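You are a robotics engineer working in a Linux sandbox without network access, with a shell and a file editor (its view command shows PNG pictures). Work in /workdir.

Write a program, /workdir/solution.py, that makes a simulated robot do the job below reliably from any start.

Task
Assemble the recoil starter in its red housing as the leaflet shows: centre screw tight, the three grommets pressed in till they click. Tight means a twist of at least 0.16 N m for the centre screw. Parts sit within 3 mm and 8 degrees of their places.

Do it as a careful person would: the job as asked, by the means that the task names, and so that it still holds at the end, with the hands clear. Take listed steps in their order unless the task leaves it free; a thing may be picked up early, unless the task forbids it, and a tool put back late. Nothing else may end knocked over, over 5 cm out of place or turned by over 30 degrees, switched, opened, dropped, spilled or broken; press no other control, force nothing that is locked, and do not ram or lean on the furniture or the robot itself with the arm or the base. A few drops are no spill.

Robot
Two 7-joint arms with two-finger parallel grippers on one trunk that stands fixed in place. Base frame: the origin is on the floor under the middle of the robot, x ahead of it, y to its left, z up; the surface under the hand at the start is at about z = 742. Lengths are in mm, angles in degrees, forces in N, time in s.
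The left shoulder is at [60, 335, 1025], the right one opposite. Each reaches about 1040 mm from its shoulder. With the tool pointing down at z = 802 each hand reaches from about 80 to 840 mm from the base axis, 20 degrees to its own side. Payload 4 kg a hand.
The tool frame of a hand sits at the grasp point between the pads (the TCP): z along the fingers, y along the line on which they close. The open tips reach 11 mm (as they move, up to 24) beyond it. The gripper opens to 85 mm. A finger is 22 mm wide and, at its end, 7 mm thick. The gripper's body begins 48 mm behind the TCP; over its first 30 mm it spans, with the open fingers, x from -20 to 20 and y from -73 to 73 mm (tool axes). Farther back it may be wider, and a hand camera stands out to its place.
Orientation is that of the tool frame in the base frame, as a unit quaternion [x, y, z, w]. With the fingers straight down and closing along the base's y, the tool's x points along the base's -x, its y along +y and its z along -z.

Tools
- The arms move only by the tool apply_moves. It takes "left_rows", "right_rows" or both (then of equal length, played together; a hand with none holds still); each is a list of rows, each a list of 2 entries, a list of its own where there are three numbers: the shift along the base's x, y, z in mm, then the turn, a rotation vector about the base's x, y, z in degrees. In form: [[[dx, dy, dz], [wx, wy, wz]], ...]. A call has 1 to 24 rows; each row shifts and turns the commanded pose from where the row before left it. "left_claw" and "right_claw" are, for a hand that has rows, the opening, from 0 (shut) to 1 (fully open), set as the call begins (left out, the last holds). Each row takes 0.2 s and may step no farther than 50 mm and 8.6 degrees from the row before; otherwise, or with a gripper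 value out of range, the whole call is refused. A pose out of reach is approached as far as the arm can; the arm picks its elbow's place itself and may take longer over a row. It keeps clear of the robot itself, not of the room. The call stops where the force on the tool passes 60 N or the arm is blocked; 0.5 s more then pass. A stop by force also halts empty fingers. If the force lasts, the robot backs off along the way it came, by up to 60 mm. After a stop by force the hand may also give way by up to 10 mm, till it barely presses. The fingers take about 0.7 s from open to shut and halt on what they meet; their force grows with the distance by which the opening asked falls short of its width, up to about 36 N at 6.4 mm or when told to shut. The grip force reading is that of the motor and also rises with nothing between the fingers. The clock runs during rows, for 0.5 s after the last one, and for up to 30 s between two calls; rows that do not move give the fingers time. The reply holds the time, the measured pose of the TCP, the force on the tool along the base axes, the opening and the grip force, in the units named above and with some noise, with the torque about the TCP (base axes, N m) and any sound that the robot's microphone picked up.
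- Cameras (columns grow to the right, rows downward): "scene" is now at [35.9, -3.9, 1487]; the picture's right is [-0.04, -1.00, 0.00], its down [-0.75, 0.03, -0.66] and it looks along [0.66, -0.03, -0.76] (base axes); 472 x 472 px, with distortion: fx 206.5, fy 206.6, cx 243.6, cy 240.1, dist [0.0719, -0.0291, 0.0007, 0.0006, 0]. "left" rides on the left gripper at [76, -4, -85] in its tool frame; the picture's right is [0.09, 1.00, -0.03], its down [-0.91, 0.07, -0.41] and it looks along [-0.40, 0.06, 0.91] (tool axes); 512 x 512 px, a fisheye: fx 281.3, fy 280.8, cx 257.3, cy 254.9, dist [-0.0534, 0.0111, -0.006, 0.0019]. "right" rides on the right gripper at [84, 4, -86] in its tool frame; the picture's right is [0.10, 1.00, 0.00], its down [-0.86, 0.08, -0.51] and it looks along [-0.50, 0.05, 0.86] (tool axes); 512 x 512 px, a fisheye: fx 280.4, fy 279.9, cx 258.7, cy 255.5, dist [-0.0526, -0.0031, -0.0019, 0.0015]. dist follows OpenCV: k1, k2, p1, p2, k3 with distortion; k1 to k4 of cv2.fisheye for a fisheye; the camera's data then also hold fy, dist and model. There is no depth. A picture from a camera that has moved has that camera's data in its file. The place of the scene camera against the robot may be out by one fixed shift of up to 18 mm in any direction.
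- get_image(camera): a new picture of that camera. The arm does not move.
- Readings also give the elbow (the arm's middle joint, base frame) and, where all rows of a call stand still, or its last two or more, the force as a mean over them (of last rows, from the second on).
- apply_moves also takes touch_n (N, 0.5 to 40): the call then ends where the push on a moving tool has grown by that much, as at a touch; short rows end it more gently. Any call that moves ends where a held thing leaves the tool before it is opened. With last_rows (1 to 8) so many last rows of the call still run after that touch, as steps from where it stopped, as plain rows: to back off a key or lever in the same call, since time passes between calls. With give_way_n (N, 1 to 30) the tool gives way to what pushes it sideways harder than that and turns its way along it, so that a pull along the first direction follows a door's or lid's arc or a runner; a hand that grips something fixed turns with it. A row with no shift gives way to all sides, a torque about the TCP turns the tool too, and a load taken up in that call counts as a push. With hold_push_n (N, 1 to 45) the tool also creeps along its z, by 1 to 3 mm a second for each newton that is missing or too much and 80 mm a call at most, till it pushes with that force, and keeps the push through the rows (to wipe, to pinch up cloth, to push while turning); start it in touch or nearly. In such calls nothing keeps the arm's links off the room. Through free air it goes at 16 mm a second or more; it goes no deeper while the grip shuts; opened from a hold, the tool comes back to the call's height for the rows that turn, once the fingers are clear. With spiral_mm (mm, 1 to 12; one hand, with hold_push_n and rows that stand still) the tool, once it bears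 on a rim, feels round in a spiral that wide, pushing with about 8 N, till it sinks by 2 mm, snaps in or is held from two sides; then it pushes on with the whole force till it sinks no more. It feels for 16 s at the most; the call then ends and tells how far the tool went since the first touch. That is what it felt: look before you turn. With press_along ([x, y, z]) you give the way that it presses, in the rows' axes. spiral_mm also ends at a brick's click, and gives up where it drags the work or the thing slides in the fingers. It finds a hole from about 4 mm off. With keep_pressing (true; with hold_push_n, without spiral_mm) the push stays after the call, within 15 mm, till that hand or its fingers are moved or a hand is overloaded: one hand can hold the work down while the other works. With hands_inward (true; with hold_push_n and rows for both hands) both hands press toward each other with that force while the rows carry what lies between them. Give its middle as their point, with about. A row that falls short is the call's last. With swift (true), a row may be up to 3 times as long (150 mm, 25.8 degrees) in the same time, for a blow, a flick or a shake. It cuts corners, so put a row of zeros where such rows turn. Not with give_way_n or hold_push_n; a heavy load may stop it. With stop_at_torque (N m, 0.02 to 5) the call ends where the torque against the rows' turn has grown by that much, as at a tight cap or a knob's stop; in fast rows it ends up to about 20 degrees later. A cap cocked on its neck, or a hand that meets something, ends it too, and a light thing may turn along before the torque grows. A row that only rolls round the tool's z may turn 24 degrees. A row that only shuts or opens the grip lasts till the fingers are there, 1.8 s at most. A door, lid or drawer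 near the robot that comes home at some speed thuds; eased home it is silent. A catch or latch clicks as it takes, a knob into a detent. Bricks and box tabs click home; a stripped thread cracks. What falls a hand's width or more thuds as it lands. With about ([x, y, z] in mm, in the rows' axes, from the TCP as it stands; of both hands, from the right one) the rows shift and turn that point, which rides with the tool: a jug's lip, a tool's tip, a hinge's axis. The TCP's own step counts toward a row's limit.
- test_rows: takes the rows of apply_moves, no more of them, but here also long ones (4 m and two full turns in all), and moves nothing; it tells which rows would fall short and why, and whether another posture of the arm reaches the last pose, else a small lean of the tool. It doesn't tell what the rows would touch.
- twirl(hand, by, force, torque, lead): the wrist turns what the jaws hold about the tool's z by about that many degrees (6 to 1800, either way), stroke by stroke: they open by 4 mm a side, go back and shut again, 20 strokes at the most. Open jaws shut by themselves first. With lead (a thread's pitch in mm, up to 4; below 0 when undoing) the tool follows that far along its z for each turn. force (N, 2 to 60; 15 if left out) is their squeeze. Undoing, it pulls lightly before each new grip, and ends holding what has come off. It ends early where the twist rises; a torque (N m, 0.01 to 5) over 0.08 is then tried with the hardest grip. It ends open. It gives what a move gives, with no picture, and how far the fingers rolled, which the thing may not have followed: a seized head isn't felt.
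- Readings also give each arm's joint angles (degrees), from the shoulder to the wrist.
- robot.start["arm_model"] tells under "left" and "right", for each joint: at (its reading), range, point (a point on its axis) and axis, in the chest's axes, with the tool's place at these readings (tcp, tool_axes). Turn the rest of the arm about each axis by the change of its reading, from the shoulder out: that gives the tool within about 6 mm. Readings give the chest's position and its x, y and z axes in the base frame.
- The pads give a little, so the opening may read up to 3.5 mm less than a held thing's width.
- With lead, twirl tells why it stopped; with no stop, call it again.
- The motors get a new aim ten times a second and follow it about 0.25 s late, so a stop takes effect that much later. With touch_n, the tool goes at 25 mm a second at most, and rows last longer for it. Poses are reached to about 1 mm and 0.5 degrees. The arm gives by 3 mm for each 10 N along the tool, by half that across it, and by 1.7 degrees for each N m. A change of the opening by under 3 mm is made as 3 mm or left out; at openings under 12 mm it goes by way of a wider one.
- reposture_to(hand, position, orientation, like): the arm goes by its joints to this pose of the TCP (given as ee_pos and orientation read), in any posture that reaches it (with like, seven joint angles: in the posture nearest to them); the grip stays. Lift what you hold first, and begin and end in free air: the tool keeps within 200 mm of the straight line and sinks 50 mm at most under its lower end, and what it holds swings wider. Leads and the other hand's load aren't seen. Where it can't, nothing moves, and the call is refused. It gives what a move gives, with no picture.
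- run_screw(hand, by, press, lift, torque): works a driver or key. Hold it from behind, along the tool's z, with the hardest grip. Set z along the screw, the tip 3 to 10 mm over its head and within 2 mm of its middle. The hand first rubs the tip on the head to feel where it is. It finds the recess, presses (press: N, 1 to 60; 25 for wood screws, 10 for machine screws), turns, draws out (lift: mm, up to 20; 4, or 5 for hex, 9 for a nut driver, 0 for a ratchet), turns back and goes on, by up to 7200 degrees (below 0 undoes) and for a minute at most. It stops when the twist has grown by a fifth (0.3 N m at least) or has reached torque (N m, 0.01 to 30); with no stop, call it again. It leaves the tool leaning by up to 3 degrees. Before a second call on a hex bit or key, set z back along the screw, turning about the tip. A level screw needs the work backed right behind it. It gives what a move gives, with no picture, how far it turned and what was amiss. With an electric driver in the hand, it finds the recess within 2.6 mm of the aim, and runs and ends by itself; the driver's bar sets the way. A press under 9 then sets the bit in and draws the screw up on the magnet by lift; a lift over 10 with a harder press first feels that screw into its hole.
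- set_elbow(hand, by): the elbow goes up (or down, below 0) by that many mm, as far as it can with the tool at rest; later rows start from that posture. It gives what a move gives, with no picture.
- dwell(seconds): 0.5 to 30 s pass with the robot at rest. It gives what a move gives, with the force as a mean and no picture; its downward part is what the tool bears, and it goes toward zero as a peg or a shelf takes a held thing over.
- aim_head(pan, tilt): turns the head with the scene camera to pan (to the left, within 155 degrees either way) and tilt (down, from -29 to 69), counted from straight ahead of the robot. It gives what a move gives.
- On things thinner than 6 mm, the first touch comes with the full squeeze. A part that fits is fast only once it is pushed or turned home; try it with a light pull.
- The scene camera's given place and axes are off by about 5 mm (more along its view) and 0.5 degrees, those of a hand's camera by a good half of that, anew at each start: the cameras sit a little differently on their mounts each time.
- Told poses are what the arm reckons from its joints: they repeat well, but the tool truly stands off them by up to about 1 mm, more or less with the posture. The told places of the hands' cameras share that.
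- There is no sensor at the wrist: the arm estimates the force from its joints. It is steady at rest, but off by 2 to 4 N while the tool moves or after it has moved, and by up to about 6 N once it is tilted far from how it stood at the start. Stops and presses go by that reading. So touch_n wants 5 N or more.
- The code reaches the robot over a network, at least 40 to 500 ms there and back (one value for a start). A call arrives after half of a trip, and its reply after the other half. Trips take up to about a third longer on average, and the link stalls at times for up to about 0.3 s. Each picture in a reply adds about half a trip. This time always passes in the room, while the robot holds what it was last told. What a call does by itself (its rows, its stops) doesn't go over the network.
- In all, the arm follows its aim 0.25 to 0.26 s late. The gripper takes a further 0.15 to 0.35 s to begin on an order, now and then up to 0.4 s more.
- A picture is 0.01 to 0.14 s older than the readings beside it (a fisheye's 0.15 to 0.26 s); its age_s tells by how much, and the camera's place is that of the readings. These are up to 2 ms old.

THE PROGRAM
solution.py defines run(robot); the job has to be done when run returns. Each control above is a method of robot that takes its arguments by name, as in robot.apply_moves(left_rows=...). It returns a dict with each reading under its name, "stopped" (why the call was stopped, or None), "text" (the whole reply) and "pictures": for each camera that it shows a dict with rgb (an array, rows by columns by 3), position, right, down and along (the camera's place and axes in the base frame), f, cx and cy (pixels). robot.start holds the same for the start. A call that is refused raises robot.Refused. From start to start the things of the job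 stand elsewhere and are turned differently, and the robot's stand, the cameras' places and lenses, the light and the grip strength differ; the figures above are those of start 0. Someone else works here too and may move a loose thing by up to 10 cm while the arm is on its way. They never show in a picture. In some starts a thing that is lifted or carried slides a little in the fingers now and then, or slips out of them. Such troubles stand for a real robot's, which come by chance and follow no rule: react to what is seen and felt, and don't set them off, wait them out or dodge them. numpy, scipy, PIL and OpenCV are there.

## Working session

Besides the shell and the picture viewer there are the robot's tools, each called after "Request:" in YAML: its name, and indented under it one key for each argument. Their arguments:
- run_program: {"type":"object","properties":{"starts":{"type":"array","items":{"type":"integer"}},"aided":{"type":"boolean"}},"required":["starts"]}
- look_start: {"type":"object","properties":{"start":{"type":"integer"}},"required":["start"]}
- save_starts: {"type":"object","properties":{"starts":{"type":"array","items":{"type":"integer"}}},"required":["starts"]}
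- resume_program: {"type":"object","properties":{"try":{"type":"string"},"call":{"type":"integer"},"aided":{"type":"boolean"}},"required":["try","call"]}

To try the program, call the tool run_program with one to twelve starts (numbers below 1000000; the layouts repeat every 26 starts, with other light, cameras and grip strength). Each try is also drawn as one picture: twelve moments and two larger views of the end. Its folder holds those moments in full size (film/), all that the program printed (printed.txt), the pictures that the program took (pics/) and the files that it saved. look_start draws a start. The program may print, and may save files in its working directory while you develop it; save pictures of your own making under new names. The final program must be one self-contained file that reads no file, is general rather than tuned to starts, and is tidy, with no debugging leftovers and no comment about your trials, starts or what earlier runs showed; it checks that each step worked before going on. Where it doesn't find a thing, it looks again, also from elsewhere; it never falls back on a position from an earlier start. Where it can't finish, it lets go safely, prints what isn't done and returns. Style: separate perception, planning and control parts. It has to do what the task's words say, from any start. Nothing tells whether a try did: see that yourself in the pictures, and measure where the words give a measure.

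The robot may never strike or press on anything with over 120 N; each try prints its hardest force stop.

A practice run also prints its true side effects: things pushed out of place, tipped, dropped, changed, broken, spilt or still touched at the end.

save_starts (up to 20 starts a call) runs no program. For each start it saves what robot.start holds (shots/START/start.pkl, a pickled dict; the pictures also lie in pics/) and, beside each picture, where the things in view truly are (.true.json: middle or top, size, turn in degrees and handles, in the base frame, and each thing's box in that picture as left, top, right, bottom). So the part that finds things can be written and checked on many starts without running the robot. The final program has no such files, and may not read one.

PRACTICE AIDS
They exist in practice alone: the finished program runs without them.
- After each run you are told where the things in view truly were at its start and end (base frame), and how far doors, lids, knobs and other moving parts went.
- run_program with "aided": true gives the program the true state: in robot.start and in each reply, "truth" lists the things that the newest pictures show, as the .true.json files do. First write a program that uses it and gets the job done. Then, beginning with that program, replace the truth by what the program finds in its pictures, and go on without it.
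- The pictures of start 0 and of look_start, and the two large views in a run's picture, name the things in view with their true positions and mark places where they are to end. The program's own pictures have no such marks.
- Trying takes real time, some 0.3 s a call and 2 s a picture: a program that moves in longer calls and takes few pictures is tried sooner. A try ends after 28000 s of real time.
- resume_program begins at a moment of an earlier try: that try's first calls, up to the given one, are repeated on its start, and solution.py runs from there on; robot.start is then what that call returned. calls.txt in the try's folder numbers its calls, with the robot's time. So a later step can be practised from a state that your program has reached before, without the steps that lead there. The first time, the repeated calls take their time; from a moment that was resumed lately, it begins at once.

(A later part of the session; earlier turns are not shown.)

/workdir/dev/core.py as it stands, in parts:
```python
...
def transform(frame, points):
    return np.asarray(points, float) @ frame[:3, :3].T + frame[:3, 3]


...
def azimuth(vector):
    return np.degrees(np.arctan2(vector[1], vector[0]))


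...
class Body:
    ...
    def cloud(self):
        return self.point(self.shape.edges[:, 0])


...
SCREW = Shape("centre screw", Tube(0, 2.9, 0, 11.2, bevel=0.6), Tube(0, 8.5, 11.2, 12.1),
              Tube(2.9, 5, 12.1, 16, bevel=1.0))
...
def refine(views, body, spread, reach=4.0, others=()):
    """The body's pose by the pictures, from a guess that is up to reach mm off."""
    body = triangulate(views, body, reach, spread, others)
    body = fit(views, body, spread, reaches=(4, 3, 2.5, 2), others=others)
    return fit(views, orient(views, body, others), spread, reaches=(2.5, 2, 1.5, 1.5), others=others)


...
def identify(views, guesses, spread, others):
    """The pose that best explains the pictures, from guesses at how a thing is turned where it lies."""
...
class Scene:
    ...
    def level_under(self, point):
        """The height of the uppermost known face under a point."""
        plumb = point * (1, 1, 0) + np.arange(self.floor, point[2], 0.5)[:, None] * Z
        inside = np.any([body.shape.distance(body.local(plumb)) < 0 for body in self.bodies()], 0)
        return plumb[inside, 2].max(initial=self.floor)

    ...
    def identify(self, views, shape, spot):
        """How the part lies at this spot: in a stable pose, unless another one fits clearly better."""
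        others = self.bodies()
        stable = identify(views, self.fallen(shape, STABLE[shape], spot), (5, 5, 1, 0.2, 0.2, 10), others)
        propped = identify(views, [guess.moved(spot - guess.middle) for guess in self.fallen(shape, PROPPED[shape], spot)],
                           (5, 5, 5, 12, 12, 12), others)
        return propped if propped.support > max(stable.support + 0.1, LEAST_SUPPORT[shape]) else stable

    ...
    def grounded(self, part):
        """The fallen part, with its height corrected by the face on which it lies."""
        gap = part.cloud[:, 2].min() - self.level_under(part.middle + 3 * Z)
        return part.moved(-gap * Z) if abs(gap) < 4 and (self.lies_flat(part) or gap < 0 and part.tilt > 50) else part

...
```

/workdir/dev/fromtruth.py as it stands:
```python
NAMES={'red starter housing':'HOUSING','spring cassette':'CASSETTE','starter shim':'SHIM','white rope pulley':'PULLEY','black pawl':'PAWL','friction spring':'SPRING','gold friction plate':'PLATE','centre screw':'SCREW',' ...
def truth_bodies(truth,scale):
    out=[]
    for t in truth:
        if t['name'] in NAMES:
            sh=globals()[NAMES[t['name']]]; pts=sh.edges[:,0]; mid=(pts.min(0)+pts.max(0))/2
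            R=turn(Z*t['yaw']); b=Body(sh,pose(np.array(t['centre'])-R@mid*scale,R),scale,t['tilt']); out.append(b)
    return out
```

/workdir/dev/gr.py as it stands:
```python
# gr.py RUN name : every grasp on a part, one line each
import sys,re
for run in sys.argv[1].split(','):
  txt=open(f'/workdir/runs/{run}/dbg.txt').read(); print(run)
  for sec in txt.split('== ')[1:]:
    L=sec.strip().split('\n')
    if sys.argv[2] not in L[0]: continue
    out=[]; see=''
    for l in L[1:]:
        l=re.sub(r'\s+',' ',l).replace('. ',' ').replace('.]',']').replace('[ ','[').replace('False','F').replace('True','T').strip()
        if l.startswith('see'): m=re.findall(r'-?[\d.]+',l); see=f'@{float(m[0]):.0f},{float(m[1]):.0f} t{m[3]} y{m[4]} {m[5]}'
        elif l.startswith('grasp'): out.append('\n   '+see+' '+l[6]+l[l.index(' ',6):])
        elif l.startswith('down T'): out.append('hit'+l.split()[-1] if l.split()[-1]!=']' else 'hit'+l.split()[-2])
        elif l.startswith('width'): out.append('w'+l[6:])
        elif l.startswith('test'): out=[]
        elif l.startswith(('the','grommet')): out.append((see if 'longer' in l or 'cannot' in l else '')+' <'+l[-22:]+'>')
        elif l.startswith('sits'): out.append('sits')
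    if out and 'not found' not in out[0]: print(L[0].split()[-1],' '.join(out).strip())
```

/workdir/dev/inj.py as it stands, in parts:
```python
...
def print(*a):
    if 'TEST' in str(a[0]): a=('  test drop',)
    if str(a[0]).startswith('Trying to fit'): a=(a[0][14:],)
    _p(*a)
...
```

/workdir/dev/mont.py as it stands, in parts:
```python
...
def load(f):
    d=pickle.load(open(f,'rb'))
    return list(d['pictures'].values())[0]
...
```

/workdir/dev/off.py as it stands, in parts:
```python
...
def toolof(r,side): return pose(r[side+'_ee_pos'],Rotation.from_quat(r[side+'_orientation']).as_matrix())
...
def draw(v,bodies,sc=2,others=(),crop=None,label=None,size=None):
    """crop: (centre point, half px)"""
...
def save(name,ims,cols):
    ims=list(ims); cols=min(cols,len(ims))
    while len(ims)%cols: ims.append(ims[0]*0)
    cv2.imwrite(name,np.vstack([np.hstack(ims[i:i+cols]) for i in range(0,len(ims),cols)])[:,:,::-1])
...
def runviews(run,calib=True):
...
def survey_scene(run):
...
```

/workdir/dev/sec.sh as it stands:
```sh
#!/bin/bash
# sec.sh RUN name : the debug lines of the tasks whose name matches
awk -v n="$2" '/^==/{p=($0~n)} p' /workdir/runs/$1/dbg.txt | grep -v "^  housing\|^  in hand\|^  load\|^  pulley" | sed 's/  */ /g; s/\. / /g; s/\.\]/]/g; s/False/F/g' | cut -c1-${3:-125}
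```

Request:
run_program:
  starts: [7]
  aided: true

```text
start 7: the program crashed; ended at 129 s after 55 calls; force stops 0; side effects: none; picture: runs/031_start7/film.png
truly, at the start (base frame, mm): red starter housing middle [628.0, 76.0, 754.0], turned -89.0 degrees; spring cassette middle [504.0, 194.0, 737.0], turned -52.0 degrees; starter shim middle [625.0, -54.0, 750.0], turned -84.0 degrees; white rope pulley middle [669.0, 280.0, 744.0], turned -124.0 degrees; black pawl middle [696.0, -50.0, 745.0], turned 7.0 degrees; black pawl middle [658.0, -93.0, 745.0], turned 11.0 degrees; friction spring middle [594.0, -112.0, 745.0], turned -91.0 degrees; gold friction plate middle [473.0, 306.0, 736.0], turned -65.0 degrees; centre screw middle [698.0, -120.0, 753.0], turned -88.0 degrees; rubber grommet middle [553.0, -55.0, 750.0], turned -88.0 degrees; rubber grommet middle [534.0, -89.0, 749.0], turned -68.0 degrees; rubber grommet middle [540.0, -128.0, 749.0], turned -101.0 degrees; orange ring nut middle [608.0, -301.0, 742.0], turned -137.0 degrees; iron impeller middle [507.0, -398.0, 744.0], turned -56.0 degrees; red neck ring middle [688.0, -406.0, 734.0]; cross screwdriver middle [754.0, 26.0, 746.0], turned -96.0 degrees
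truly, at the end (base frame, mm): red starter housing middle [628.0, 76.0, 754.0], turned -89.0 degrees; spring cassette middle [504.0, 194.0, 737.0], turned -52.0 degrees; starter shim middle [625.0, -54.0, 750.0], turned -84.0 degrees; white rope pulley middle [669.0, 280.0, 744.0], turned -124.0 degrees; black pawl middle [696.0, -50.0, 745.0], turned 7.0 degrees; black pawl middle [506.0, -101.0, 736.0], turned 93.0 degrees; friction spring middle [594.0, -112.0, 745.0], turned -91.0 degrees; gold friction plate middle [473.0, 306.0, 736.0], turned -65.0 degrees; centre screw middle [698.0, -120.0, 753.0], turned -88.0 degrees; rubber grommet middle [553.0, -55.0, 750.0], turned -88.0 degrees; rubber grommet middle [534.0, -89.0, 749.0], turned -68.0 degrees; rubber grommet middle [540.0, -128.0, 749.0], turned -101.0 degrees; orange ring nut middle [608.0, -301.0, 742.0], turned -137.0 degrees; cross screwdriver middle [754.0, 26.0, 746.0], turned -96.0 degrees; iron impeller middle [507.0, -398.0, 744.0], turned -56.0 degrees; new filter middle [508.0, 585.0, 756.0], turned -96.0 degrees
2 true 90 12 seen 86 1.0 -1 0.59
Traceback (most recent call last):
  File "solution.py", line 2116, in run
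    try: _run(rec)
         ~~~~^^^^^
  File "solution.py", line 2102, in run
    job.grip(part,Grasp(0,tool,tool,p.width*part.scale,p.width*part.scale+6))
    ~~~~~~~~^^^^^^^^^^^^^^^^^^^^^^^^^^^^^^^^^^^^^^^^^^^^^^^^^^^^^^^^^^^^^^^^^
  File "solution.py", line 1746, in grip
    raise Trouble(f"the fingers met something over the {part.shape.name}")
<run_path>.Trouble: the fingers met something over the pawl
```

```bash
cd /workdir && cat > /tmp/t.py <<'E'
from off import *
np.set_printoptions(precision=1); ims=[]
def side(kw): return 'left' if 'left_rows' in kw else 'right'
for run,a,b in (('030_start10',1024,1054),('030_start12',896,921),('030_start8',640,664)):
    V,log=runviews(run)
    for i in range(a,b):
        n,kw,r=log[i]; s=side(kw)
        if kw.get(s+'_claw')==0:
            for j in (i-1,i):
                r=log[j][2]; print(run,j,[(transform(inv(toolof(r,s)),t['centre']),t['tilt']) for t in r['truth'] if 'centre screw' in t['name']],r[s+'_width'],end='; ')
            print(); k=max(k for k in V if k<i); t=[t for t in V[k].truth if 'centre screw' in t['name']][0]
            ims.append(draw(V[k],[],crop=(t['centre'],45),size=240,label=f'{run[4:]} {k}'))
for i,(n,kw,r) in enumerate(log):
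    if r.get('stopped') and 'changed by' not in r['stopped']: print(i,side(kw),np.array(log[i-1][2].get('right_ee_pos',log[i-2][2].get('right_ee_pos'))),np.sum(kw[side(kw)+'_rows'],0)[0],np.array(r['right_ee_pos']),r['right_contact_force'],r['stopped'][:80])
save('/tmp/a.png',ims,4)
E
./py /tmp/t.py; python dev/gr.py 030_start8,030_start10,030_start12,030_start29 shim | cut -c1-130; dev/sec.sh 030_start10 shim 150 | grep -A3 -m2 "missed" | tail -3
```

```text
030_start10 1049 [(array([-5.1,  0.9, 27.2]), 63)] 21.1; 030_start10 1050 [(array([22.3, 15.4, 52.1]), 177)] 0.0; 
030_start10 1050 [(array([22.3, 15.4, 52.1]), 177)] 0.0; 030_start10 1051 [(array([20.7, 15.5, 52.1]), 180)] 0.0; 
030_start12 917 [(array([-2.2, -0.2, 27.3]), 63)] 21.1; 030_start12 918 [(array([ 16.8, -12.7,  42.1]), 63)] 0.0; 
030_start8 660 [(array([-4.8,  0. , 26.1]), 0)] 25.2; 030_start8 661 [(array([-2.9,  5.2, 26.2]), 97)] 2.9; 
470 left [ 420.2 -380.3 1000.6] [0. 0. 0.] [ 420.1 -380.4 1000.6] [-0.2, -2.8, 0.8] stopped in row 2 (left hand): the force on the tool passed its limit at 60 N (th
819 right [861.4   4.5 837.3] [ 38.   46.3 -58.7] [876.8   7.8 830.5] [-22.1, -2.9, 7.7] stopped in row 9 (right hand): the force on the tool passed its limit at 75 N (t
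824 right [863.7   4.  843.1] [ 38.   46.3 -58.7] [891.7  25.  847.1] [-6.1, -0.6, 1.7] stopped in row 8 (right hand): the force on the tool passed its limit at 65 N (t
957 right [ 473.  -128.8  782.7] [ -6.9  94.1 -12.3] [466.  -34.8 769.5] [0.4, -1.4, -1.5] stopped in row 20 (right hand): the held thing left the tool; the commanded pose
030_start8
97 @577,-118 t0 y0 0.79 r 62.0 [-8 -44 -10] [-15 -42 -20] [10 10.2 10.3] 7 T hit-2.4] w-6.2  <ngers missed the shim.>
123 @578,-117 t0 y0 0.75 r 62.2 [-8 -44 -10] [-15 -42 -20] [10 10.2 10.3] 7 T hit-2.2] w-0.2 
   @595,-114 t2 y0 0.89 r 0.3 [1 2 -70] [-0 0 -1] [0 0 -3] 9 F w-0.1 sits
030_start10
76 @589,-70 t11 y0 0.72 r 6.3 [-1 3 20] [2 15 -10] [-9.2 -3.4 0.5] 9 F w-27.0  <ngers missed the shim.>
030_start12
99 @547,-137 t0 y0 0.3 <o longer where it was.>
117 @547,-138 t0 y0 0.97 r 62.3 [-0 -45 -0] [-15 -42 -20] [8.3 11.8 10.5] 7 T hit-2.1] w-0.7  <ed out of the fingers.>
148 @547,-138 t0 y0 0.87 r 61.9 [-8 -44 -10] [-15 -42 -20] [10.2 10.2 10.5] 7 T hit-1.8] w-6.1  <ngers missed the shim.>
174 @547,-139 t0 y0 1.0 r 62.2 [22 39 -30] [29 34 -40] [-1.3 14.4 10.5] 7 T hit-1.5] w-6.1  <ngers missed the shim.>
203 @547,-139 t0 y0 1.0 r 62.3 [42 15 -70] [29 34 -40] [8.3 11.8 10.5] 7 T hit-1.7] w-6.1  <ngers missed the shim.>
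030_start29
134 @690,-64 t25 y135 0.93 r 5.0 [-10 -3 -57] [14 6 -66] [0.7 -0.1 -1.9] 9 F w-0.7 sits
== fit the shim 92
 stray (594, 53, 741, 60, 0.68, 0.0) (531, -66, 755, 0, 0.15, 0.0) (571, 60, 750, 0, 0.18, 0.0)
 stray (508, -62, 745, 0, 0.27, 0.0) (504, -152, 734, 58, 0.68, 0.0) (511, -124, 745, 0, 0.33, 0.0)
```

View /tmp/a.png

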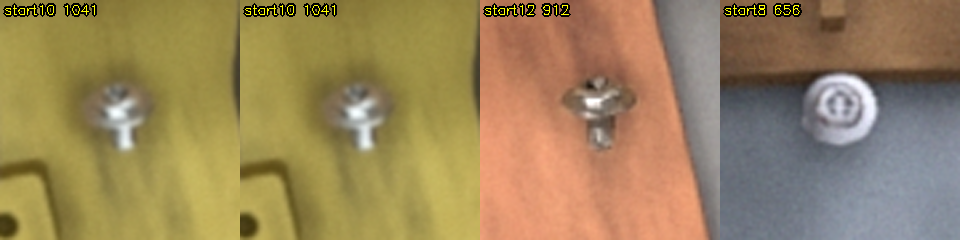

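```bash
cd /workdir && cat > /tmp/t.py <<'E'
from off import *
import core
core.print=lambda *a:None
np.set_printoptions(precision=1); ims=[]
for run,ks in (('030_start10',(1049,)),('030_start12',(917,))):
    sc,V,log,marks=survey_scene(run); sc.loose=[]
    for i in ks:
        K=[k for k in V if k<i]; st=[V[k] for k in K[-2:]]; cf=[V[k] for k in K[-5:-2]]
        t=[t for t in st[1].truth if 'centre screw' in t['name']][0]; c=np.array(t['centre'],float)
        a=sc.identify(cf,SCREW,c); b=refine(st,a,(3,3,2,1.5,1.5,6),6); g=sc.grounded(b); al=refine(cf+st,a,(3,3,2,.2,.2,6),2)
        print(run,*[(x.middle-c,round(x.tilt),round(azimuth(x.axis)),round(float(x.support),2)) for x in (a,b,g,al)],'gap',al.cloud[:,2].min()-sc.level_under(al.middle))
        ims+=[draw(v,[g],crop=(c,32),size=220) for v in st]+[draw(v,[al],crop=(c,32),size=220) for v in cf]
save('/tmp/a.png',ims,5)
for run,a,b in (('030_start8',97,150),('030_start12',117,232)):
    log=pickle.load(open(f'/workdir/runs/{run}/log.pkl','rb'))
    for i in range(a,b):
        if log[i][1].get('right_claw')==0 and log[i-1][1].get('right_claw')!=0:
            print(run,i,*[([transform(inv(toolof(r,'right')),t['centre']) for t in r['truth'] if 'shim' in t['name']],r['right_width'],r['right_ee_pos'][2],r['right_contact_force'][2]) for r in (log[i-1][2],log[i][2])])
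E
./py /tmp/t.py | sed 's/array//g'
```

```text
030_start10 (([-0.1, -0.4,  1. ]), 63, 177, 0.37) (([-0.2,  0.7,  1.7]), 62, 180, 0.43) (([-0.2,  0.7,  1.7]), 62, 180, 0.43) (([-0.1,  0.9,  1.4]), 63, -175, 0.37) gap -0.23086890251533987
030_start12 (([ 0.8, -0.9, -0.7]), 63, -16, 0.42) (([ 1.1, -0.6, -2.3]), 63, -19, 0.51) (([ 1.1, -0.6,  0.7]), 63, -19, 0.51) (([ 0.9, -0.9, -0.9]), 63, -16, 0.43) gap -1.6451952715364087
030_start8 119 ([([ 11.5, -10.4,  23. ])], 13.2, 765.3, 11.8) ([([ 12.1, -11.3,  23.6])], 0.0, 766.2, 11.3)
030_start8 146 ([([ 11.2, -11.9,  23.5])], 13.2, 765.5, 9.9) ([([ 12.3, -11.5,  22.2])], 6.0, 765.3, 8.0)
030_start12 144 ([([ 10.1, -10.6,  24. ])], 13.3, 772.1, 8.0) ([([ 10.3, -10.5,  23.8])], 5.4, 772.1, 7.8)
030_start12 170 ([([ 10.7, -11.2,  23.5])], 13.3, 772.1, 6.4) ([([ 11.9, -10.6,  23.6])], 0.0, 773.0, 8.2)
030_start12 199 ([([-10.6, -11.1,  23.5])], 13.3, 772.1, 6.5) ([([-10.8, -10.8,  24.4])], 0.0, 772.9, 8.0)
030_start12 226 ([([-10.1, -12.3,  23.7])], 12.9, 772.0, 7.6) ([([-10.5, -11.9,  24.4])], 0.0, 772.8, 6.0)
```

View /tmp/a.png

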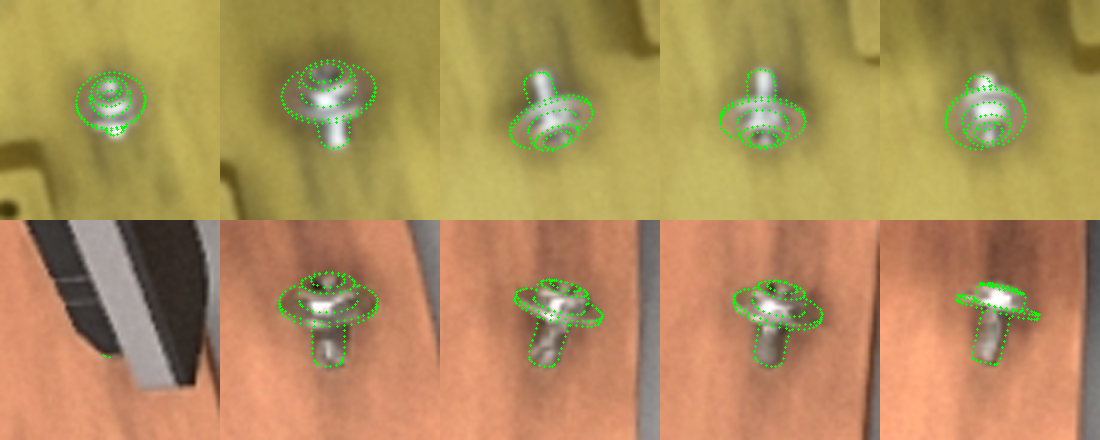

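```bash
cd /workdir && wc -l src/*.py && cat src/10_geometry.py src/40_control.py
```

```text
  373 src/10_geometry.py
  293 src/20_vision.py
  359 src/25_scene.py
  383 src/30_planning.py
  184 src/40_control.py
  477 src/50_task.py
 2069 total
"""Assemble the recoil starter in its red housing.

Lengths are in mm, angles in degrees and forces in N.  A pose is a 4 x 4 matrix
that takes a thing's own frame to the robot's base frame.
"""
from dataclasses import dataclass, replace
from functools import cached_property, lru_cache
from itertools import product

import cv2
import numpy as np
from numpy.lib.stride_tricks import sliding_window_view
from numpy.linalg import inv, norm
from scipy.spatial.transform import Rotation

# =============================================================================
# Geometry
# =============================================================================

X, Y, Z = np.eye(3)


def turn(vector):
    return Rotation.from_rotvec(vector, degrees=True).as_matrix()


def turn_vector(rotation):
    return Rotation.from_matrix(rotation[:3, :3]).as_rotvec(degrees=True)


def pose(position=(0, 0, 0), rotation=np.eye(3)):
    result = np.eye(4)
    result[:3, :3], result[:3, 3] = rotation, position
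    return result


def shifted(frame, shift):
    return pose(shift) @ frame


def turned(frame, vector, pivot):
    """The frame turned by a rotation vector about a point."""
    return pose(pivot, turn(vector)) @ shifted(frame, -np.asarray(pivot))


def transform(frame, points):
    return np.asarray(points, float) @ frame[:3, :3].T + frame[:3, 3]


def unit(vectors):
    return vectors / (norm(vectors, axis=-1, keepdims=True) + 1e-12)


def bearing(angle):
    angle = np.radians(angle)
    return np.stack([np.cos(angle), np.sin(angle), np.zeros_like(angle)], -1)


def azimuth(vector):
    return np.degrees(np.arctan2(vector[1], vector[0]))


def wrap(angle, period=360):
    return (angle + period / 2) % period - period / 2


def angle_between(a, b):
    return np.degrees(np.arctan2(norm(np.cross(a, b)), np.dot(a, b)))


def swing(a, b):
    """The shortest turn, as a vector, that takes direction a to direction b."""
    return unit(np.cross(a, b)) * angle_between(a, b)


class Tube:
    """An upright cylinder or ring; a gap cuts the ring open on its -y side."""

    def __init__(self, inner, outer, bottom, top, at=(0, 0), bevel=0.0, gap=0.0):
        self.inner, self.outer, self.bottom, self.top = inner, outer, bottom, top
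        self.at, self.bevel, self.gap = np.array([at[0], at[1], 0.0]), bevel, gap

    def girth(self, height):
        return self.outer

    def distance(self, points):
        """About how far the points lie outside; negative inside."""
        x, y, z = np.moveaxis(points - self.at, -1, 0)
        radius = np.hypot(x, y)
        return np.max([self.inner - radius, radius - self.girth(z), self.bottom - z, z - self.top,
                       np.minimum(-y, self.gap - abs(x))], 0)

    def blocks(self, points, rays):
        near, far = slab(points, rays, self.bottom, self.top)
        start, along = (points - self.at)[:, :2], rays[:, :2]
        closest = np.clip(-(start * along).sum(1) / ((along ** 2).sum(1) + 1e-12), near, far)
        least, first, last = (norm(start + t[:, None] * along, axis=1) for t in (closest, near, far))
        outer = self.girth(points[:, 2] + closest * rays[:, 2])
        return (near < far) & (least < outer - 0.05) & (np.maximum(first, last) > self.inner + 0.05)

    def edges(self):
        """Yields points, tangents, the normals of the two faces that meet, and the bevel."""
        for height, up in ((self.top, 1), (self.bottom, -1)):
            for radius, side, bevel in ((self.girth(height), 1, self.bevel), (self.inner, -1, 0)):
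                if radius > 0:
                    count = int(np.clip(radius * 5, 16, 96))
                    angles = (np.arange(count) + 0.5) * 360 / count
                    yield (self.at + radius * bearing(angles) + height * Z, bearing(angles + 90),
                           side * bearing(angles), up * Z, bevel)

    def flanks(self, eye):
        """The two lines that bound the cylinder as seen from the eye."""
        distance = norm((eye - self.at)[:2])
        heights = np.arange(self.bottom + 1.5, self.top - 1, 1.2)
        if distance < self.outer + 0.25 * abs(eye[2] - self.top):
            return np.zeros((0, 3))
        radii = np.broadcast_to(self.girth(heights), heights.shape)
        angles = azimuth(eye - self.at) + np.outer((1, -1), np.degrees(np.arccos(radii / distance)))
        return (self.at + radii[:, None] * bearing(angles) + heights[:, None] * Z).reshape(-1, 3)


class Spindle(Tube):
    """An upright solid of revolution, given by pairs of height and radius."""

    def __init__(self, *profile):
        self.heights, self.radii = np.transpose(profile)
        super().__init__(0, self.radii.max(), self.heights[0], self.heights[-1])

    def girth(self, height):
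        return np.interp(height, self.heights, self.radii)


class Prism:
    """An upright convex prism, with its corners counter-clockwise."""

    def __init__(self, corners, bottom, top, bevel=0.0):
        self.corners = np.array([(x, y, 0.0) for x, y in corners])
        self.bottom, self.top, self.bevel = bottom, top, bevel
        self.sides = np.roll(self.corners, -1, 0) - self.corners
        self.normals = unit(np.cross(self.sides, Z))
        self.offsets = (self.normals * self.corners).sum(1)

    def distance(self, points):
        height = points[..., 2]
        return np.max([(points @ self.normals.T - self.offsets).max(-1), self.bottom - height, height - self.top], 0)

    def blocks(self, points, rays):
        near, far = slab(points, rays, self.bottom, self.top)
        rate = rays @ self.normals.T + 1e-12
        crossing = (self.offsets - 0.05 - points @ self.normals.T) / rate
        return (np.maximum(near, np.where(rate < 0, crossing, -np.inf).max(1))
                < np.minimum(far, np.where(rate > 0, crossing, np.inf).min(1)))

    def edges(self):
        for corner, side, normal in zip(self.corners, self.sides, self.normals):
            count = int(np.clip(norm(side) / 1.1, 1, 48))
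            steps = (np.arange(count)[:, None] + 1) / (count + 1)
            for height, up in ((self.top, 1), (self.bottom, -1)):
                yield corner + steps * side + height * Z, np.tile(unit(side), (count, 1)), normal, up * Z, self.bevel

    def flanks(self, eye):
        """The upright edges between a face that looks at the eye and one that does not."""
        facing = self.normals @ eye > self.offsets + 0.2 * abs(eye[2] - self.top)
        feet = self.corners[facing != np.roll(facing, 1)]
        return (feet[:, None] + np.arange(self.bottom + 1.5, self.top - 1, 1.5)[:, None] * Z).reshape(-1, 3)


def slab(points, rays, bottom, top):
    """The stretch of each ray that lies between two heights."""
    crossing = (np.array([[bottom + 0.05], [top - 0.05]]) - points[:, 2]) / (rays[:, 2] + 1e-12)
    return np.maximum(crossing.min(0), 0), crossing.max(0)


def box(x, y, z, bevel=0.0):
    (x0, x1), (y0, y1) = sorted(x), sorted(y)
    return Prism([(x0, y0), (x1, y0), (x1, y1), (x0, y1)], *z, bevel)


class Shape:
    """A union of solids, with sample points on the edges that the union keeps.

    period is the turn about its axis after which it looks the same; 0 if it is round.
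    pieces are its parts of one colour each.
    """

    def __init__(self, name, *solids, period=0, pieces=()):
        self.name, self.solids, self.period, self.pieces = name, solids, period, pieces or (self,)
        self.height = max(solid.top for solid in solids)

    @cached_property
    def edges(self):
        """Rows of the sharp edge's point, the point on its bevel, and the tangent."""
        rows = []
        for solid in self.solids:
            for points, tangents, out, up, bevel in solid.edges():
                filled = sum(self.distance(points + 0.15 * a * out + 0.04 * b * up) < 0
                             for a, b in product((1, -1), (1, -1)))
                drawn = points - (filled == 1)[:, None] * bevel / 2 * (out + up)
                rows.append(np.stack([points, drawn, tangents], 1)[filled % 2 == 1])
        return np.concatenate(rows)

    @cached_property
    def filling(self):
        """Sample points inside the shape."""
        corners = self.edges[:, 0]
        points = np.random.default_rng(0).uniform(corners.min(0), corners.max(0), (2000, 3))
        return points[self.distance(points) < -0.5][:80]

    @cached_property
    def radius(self):
        return norm(self.edges[:, 0, :2], axis=1).max()

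    def distance(self, points):
        return np.min([solid.distance(points) for solid in self.solids], 0)

    def hides(self, points, eye):
        rays = unit(eye - points)
        return np.any([solid.blocks(points, rays) for solid in self.solids], 0)

    def outline(self, eye):
        """Points and tangents of the edges that can be seen from the eye."""
        flanks = np.concatenate([solid.flanks(eye) for solid in self.solids])
        rows = np.concatenate([self.edges, np.stack([flanks, flanks, np.tile(Z, (len(flanks), 1))], 1)])
        rows = rows[~self.hides(rows[:, 0], eye)]
        return rows[:, 1], rows[:, 2]


@lru_cache(maxsize=256)
def seen_outline(shape, eye):
    return shape.outline(np.array(eye))


@dataclass(frozen=True, eq=False)
class Body:
    """A shape at a pose and scale; support tells how well the pictures bear it out."""
    shape: Shape
    frame: np.ndarray
    scale: float = 1.0
    support: float = 0.0

    def point(self, local):
        return transform(self.frame, np.asarray(local, float) * self.scale)

    def local(self, points):
        return (points - self.frame[:3, 3]) @ self.frame[:3, :3] / self.scale

    def at(self, frame):
        return replace(self, frame=frame)

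    def moved(self, shift):
        return self.at(shifted(self.frame, shift))

    def spun(self, angle):
        return self.at(self.frame @ pose(rotation=turn(Z * angle)))

    def carried(self, motion):
        return self.at(motion @ self.frame)

    def outline(self, eye):
        return seen_outline(self.shape, tuple(np.round(self.local(eye))))

    def apart(self, other):
        """About how far this body's points lie from those of the other."""
        spin = wrap(azimuth((inv(other.frame) @ self.frame)[:3, 0]), self.shape.period) if self.shape.period else 0
        angle = np.hypot(spin, angle_between(self.axis, other.axis))
        return np.hypot(norm(self.middle - other.middle), np.radians(angle) * self.shape.radius / 2)

    @property
    def position(self):
        return self.frame[:3, 3]

    @property
    def axis(self):
        return self.frame[:3, 2]

    @property
    def middle(self):
        return self.point(Z * self.shape.height / 2)

    @property
    def yaw(self):
        return azimuth(self.frame[:3, 0])

    @property
    def tilt(self):
        return angle_between(self.axis, Z)

    @property
    def cloud(self):
        return self.point(self.shape.edges[:, 0])


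# The parts at their nominal size.  The whole kit shares one scale, which is measured.
EARS = [62 * bearing(angle) for angle in (90, 210, 330)]
PIN = 19.6
LIP = Shape("housing", Tube(51.9, 55, 26, 28))
LUGS = Shape("housing", *(Tube(4.4, 7.75, 20, 28, at=ear) for ear in EARS), period=120)
RIM = Shape("housing", Tube(51.9, 55, 0, 28), *LUGS.solids, period=120, pieces=(LIP,))
HOUSING = Shape("housing", *RIM.solids, Tube(0, 51.9, 0, 4), Tube(29.6, 32.8, 4, 8, gap=3.6),
                Tube(3.2, 8, 4, 44, bevel=0.8), Tube(3.2, 5.1, 44, 46, bevel=0.5), period=360, pieces=(LIP,))
CASSETTE = Shape("spring cassette", Tube(27.5, 29, 0, 11), Tube(9.7, 27.5, 0, 10), Tube(8.5, 9.7, 0, 10.7),
                 box((-2.8, 2.8), (-34.9, -28.5), (0, 11)), period=360)
SHIM = Shape("shim", Tube(8.55, 15, 0, 1.6))
PULLEY = Shape("rope pulley", Tube(8.4, 48, 0, 9.9), Tube(8.4, 28, 9.9, 19),
               *(solid for s in (1, -1) for solid in (
                   Tube(0, 2.45, 19, 26, at=(s * PIN, 0), bevel=1.0),
                   box((s * 12.7, s * 14.8), (s * 8, s * 14), (19, 23)),
                   box((s * 24.3, s * 26.4), (s * 6.5, s * 10.9), (19, 23)))), period=180)
PAWL = Shape("pawl", Tube(2.95, 5.3, 0, 7.5, bevel=0.4),
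             Prism([(-3.5, 3), (3.5, 3), (3.5, 18.1), (-3.5, 14.3)], 0, 7.5, bevel=0.3), period=360)
SPRING = Shape("friction spring", Tube(9.2, 10.7, 0, 8, bevel=0.4))
PLATE = Shape("friction plate", Tube(25.4, 27, 0, 9, bevel=0.3), Tube(5.6, 25.4, 0, 2))
SCREW = Shape("centre screw", Tube(0, 2.9, 0, 11.2, bevel=0.6), Tube(0, 8.5, 11.2, 12.1),
              Tube(2.9, 5, 12.1, 16, bevel=1.0))
GROMMET = Shape("grommet", Tube(2.1, 3.75, 0, 8, bevel=0.6), Tube(2.1, 6.5, 8, 16, bevel=0.8))
RUBBER = Shape("rubber", Spindle((125, 12.6), (133, 14), (143, 15.6), (153, 16.1), (185, 16.1)))
TRIM = Shape("trim", Spindle((100, 8), (101.5, 11), (105, 13), (111, 13.2), (118, 12.4), (125, 12.2)),
             Spindle((185, 16.5), (191, 16.3), (196, 13.5), (200, 7)))
HANDLE = Shape("screwdriver", *RUBBER.solids, *TRIM.solids, pieces=(RUBBER, TRIM))
DRIVER = Shape("screwdriver", *HANDLE.solids, Spindle((0, 1), (3, 2.4), (12, 2.9), (100, 2.9)), pieces=(RUBBER, TRIM))
TRAY = Shape("tray", box((-59, 59), (-109, 109), (0, 10)), box((-53, 53), (-80.5, -58.5), (10, 19)),
             box((24, 46), (69, 91), (10, 26)), box((-49, -10), (2.4, 8.2), (10, 18)), period=360)


CORNERS = np.array(list(product((1, -1), repeat=3)))
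WRIST_BOXES = ([(80, 0, -100), (0, 0, -110), (0, 0, -200)], [(24, 24, 24), (40, 40, 32), (50, 50, 60)])
HAND_BALLS = np.array([(0, 0, 5, 20), (0, 0, -35, 42), (0, 0, -80, 48), (0, 0, -130, 48), (0, 0, -190, 52),
                       (0, 0, -250, 56), (0, 0, -310, 64), (80, 0, -100, 36)], float)


def tip_reach(width):
    """How far the fingertips reach beyond the TCP at this opening."""
    return np.sqrt(57.15 ** 2 - (width / 2 - 5.9) ** 2) - 32.9


def hand_boxes(width):
    """Centres and half sizes, in the tool frame, of boxes that hold the hand's +y half."""
    inner, tip = width / 2, tip_reach(width)
    spans = np.array([[(-11, 11), (inner, inner + 7.5), (tip - 37.5, tip)],
                      [(-8, 8), (inner + 6, inner + 13.5), (tip - 40, tip - 9)],
                      [(-20, 20), (inner + 1, inner + 33), (tip - 70, tip - 37)],
                      [(-24, 24), (-1, 64), (-80, -46)]])
    return spans.mean(2), (spans[..., 1] - spans[..., 0]) / 2


@lru_cache(maxsize=None)
def hand_shape(width):
    centres, halves = hand_boxes(width)
    return Shape("hand", *(box(*zip(centre * (1, side, 1) - half, centre * (1, side, 1) + half))
                           for centre, half in zip(centres, halves + 0.5) for side in (1, -1)))


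class Pads:
    """The edges of the finger pads that a hand's own camera sees, in the tool frame."""
    height, pieces = 0.0, ()

    def __init__(self, width):
        inner, tip = width / 2, tip_reach(width)
        lines = [((-11, inner, tip - 32), (-11, inner, tip - 5), 14),
                 ((-7, inner, tip), (7, inner, tip), 10),
                 ((11, inner + 1, tip - 3.3), (11, inner + 6, tip - 3.3), 6),
                 ((11, inner + 1.5, tip - 35), (11, inner + 1.5, tip - 5), 14),
                 ((11, inner + 6.5, tip - 35), (11, inner + 6.5, tip - 5), 14),
                 ((11, inner + 2.5, tip - 37.5), (11, inner + 5.5, tip - 37.5), 6)]
        points = np.concatenate([np.linspace(a, b, n) for a, b, n in lines])
        tangents = np.concatenate([np.tile(unit(np.subtract(b, a)), (n, 1)) for a, b, n in lines])
        self.points = np.concatenate([points, points * (1, -1, 1)])
        self.tangents = np.concatenate([tangents, tangents])

    def outline(self, eye):
        return self.points, self.tangents


# =============================================================================
# Control: the moves of one arm
# =============================================================================

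FULL_OPENING = 85.0
TOUCH = 6.0


class Trouble(Exception):
    """Something did not go as planned."""


class Dropped(Trouble):
    """The held part has left the fingers."""


class Arm:
    """One arm with its hand and camera.

    aim is the commanded pose, tool the measured one, and load the held part in the tool frame.
    """

    def __init__(self, robot, side):
        self.robot, self.side = robot, side
        self.reach = Reach(robot.start, side)
        self.sounds = []
        self.read(robot.start)
        self.aim = self.tool
        self.load = None
        self.idle_force = 0.0
        self.mounts = []
        self.correction = np.eye(4)

    @property
    def held(self):
        return self.load.carried(self.tool)

    @property
    def probe(self):
        """The hand's working point in the tool frame, with z pointing back up: the fingertips or the driver's tip."""
        return self.load.frame if self.load and self.load.shape is DRIVER else pose(24 * Z, DOWN)

    @property
    def point(self):
        return (self.tool @ self.probe)[:3, 3]

    @property
    def push(self):
        return self.force[2] - self.idle_force

    @property
    def wrist_play(self):
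        """How far the wrist's joints are from their stops."""
        ranges = np.array(self.robot.start["arm_model"][self.side]["range"])
        return (ranges[4:, 1] - np.abs(self.reply[self.side + "_joint angles"][4:])).min()

    def read(self, reply):
        self.reply = reply
        self.tool = pose(reply[self.side + "_ee_pos"],
                         Rotation.from_quat(reply[self.side + "_orientation"]).as_matrix())
        self.width = reply[self.side + "_width"]
        self.force = np.array(reply[self.side + "_contact_force"])
        self.sounds += [line for line in reply["text"].splitlines() if line.startswith("heard")]

    def heard(self, *words):
        return any(word in sound for sound in self.sounds for word in words)

    def play(self, frames, opening=None, **options):
        """Runs through these commanded poses, one a row.  Tells whether the move was stopped."""
        if opening is not None:
            options[self.side + "_claw"] = float(np.clip(opening / FULL_OPENING, 0, 1))
        while frames:
            chunk = [self.aim, *frames[:24]]
            rows = [[(b - a)[:3, 3].tolist(), turn_vector(b @ inv(a)).tolist()] for a, b in zip(chunk, chunk[1:])]
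            try:
                self.read(self.robot.apply_moves(**{self.side + "_rows": rows}, **options))
            except self.robot.Refused as refusal:
                raise Trouble(f"a move was refused ({refusal})") from refusal
            self.aim, frames = chunk[-1], frames[24:]
            reason = self.reply["stopped"]
            if reason:
                self.aim = self.tool
                if "left the tool" not in reason:
                    return True
                if self.load:
                    raise Dropped(f"the {self.load.shape.name} slipped out of the fingers")
                row = min(range(1, len(chunk)), key=lambda k: separation(chunk[k], self.tool))
                frames = self.reach.path(self.aim, chunk[row], 20) + chunk[row + 1:] + frames
        return False

    def move(self, *targets, step=40.0, rest=0, opening=None, **options):
        frames = [self.aim]
        for target in targets:
            frames += self.reach.path(frames[-1], target, step)
        return self.play(frames[1:] + frames[-1:] * rest, opening, **options)

    def wait(self, rows=3, opening=None):
        self.play([self.aim] * rows, opening)

    def travel(self, target, height, opening=None):
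        """Goes to the target, with the fingertips at least this high on the way."""
        way = [self.reach.leaned(frame) for frame in (raised(self.aim, height), raised(target, height), target)]
        if self.move(*way, step=20 if self.load else 40, rest=2, opening=opening):
            raise Trouble(f"the {self.side} arm was stopped on its way")

    def settle(self, target, tolerance):
        """Comes down on the target again and again, allowing for the joints' friction, till it is met."""
        aim = target
        for slack in (1, 1, 1.2, 1.5, 2):
            self.move(shifted(aim, 6 * Z), step=15)
            self.move(aim, step=2, rest=2)
            miss = self.point - (target @ self.probe)[:3, 3]
            if norm(miss) > 8:
                raise Trouble(f"the {self.side} arm does not get to its place")
            if norm(miss[:2]) < slack * tolerance:
                break
            aim = shifted(aim, -0.85 * miss)
        return miss

    def lower(self, height, step=2.0):
        """Lowers the tool till it is at this height.  Tells whether it touched something before."""
        self.idle_force = self.force[2]
        for _ in range(3):
            left = self.tool[2, 3] - height
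            if abs(left) < 0.3:
                break
            if self.move(shifted(self.aim, -left * Z), step=step, rest=1, touch_n=TOUCH) or self.push > TOUCH:
                return True
        return False

    def bear(self, push, spot, spin=0.0):
        """Takes one step toward pressing on the spot with this force, turning clockwise about the working point."""
        shift = 0.5 * (spot - self.point)
        shift[2] = np.clip((self.push - push) / 2.8, -3, 3)
        spun = self.aim @ self.probe @ pose(rotation=turn(-spin * Z)) @ inv(self.probe)
        self.move(shifted(spun, shift), step=6 if spin else 1.5, rest=1)

    def press(self, push):
        """Presses down with this force where the hand touches.  Gives that spot."""
        spot = self.point
        for _ in range(8):
            if self.push > push - 2.5 or self.point[2] < spot[2] - 6:
                break
            self.bear(push, spot)
        return spot

    def lift_off(self, distance):
        """Takes the push off and rises by the distance."""
        height = self.tool[2, 3] + distance
        self.rise(distance + max(self.push, 0) / 2, step=4, rest=1)
        if self.tool[2, 3] < height - 2:
            self.rise(height - self.tool[2, 3], rest=1)
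        self.aim = self.tool

    def rise(self, distance, step=8.0, rest=0):
        self.move(self.reach.leaned(shifted(self.aim, distance * Z)), step=step, rest=rest)

    def release(self, opening):
        """Opens the fingers to this width, and wider if they still squeeze something."""
        self.load = None
        self.wait(5, max(opening, self.width + 3.2))
        if self.reply[self.side + "_grip_force"] > 4:
            self.wait(5, self.width + 5)

    def look(self):
        picture = self.robot.get_image(camera=self.side)["pictures"][self.side]
        axes = np.array([picture["right"], picture["down"], picture["along"]], float).T
        told = pose(picture["position"], Rotation.from_matrix(axes).as_matrix())
        self.mounts.append(inv(self.tool) @ told)
        mount = np.median(self.mounts, 0)
        mount = pose(mount[:3, 3], Rotation.from_matrix(mount[:3, :3]).as_matrix())
        tool = told @ inv(mount)
        view = View(picture, tool @ self.correction @ mount, tool, self.width)
        view.held = [self.load.carried(tool)] if self.load else []
        return view

    def calibrate(self, views):
        """Corrects the camera's told place by where these views show the finger pads."""
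        change = inv(pad_error(views))
        self.correction = change @ self.correction
        for view in views:
            view.camera = view.tool @ change @ inv(view.tool) @ view.camera
```

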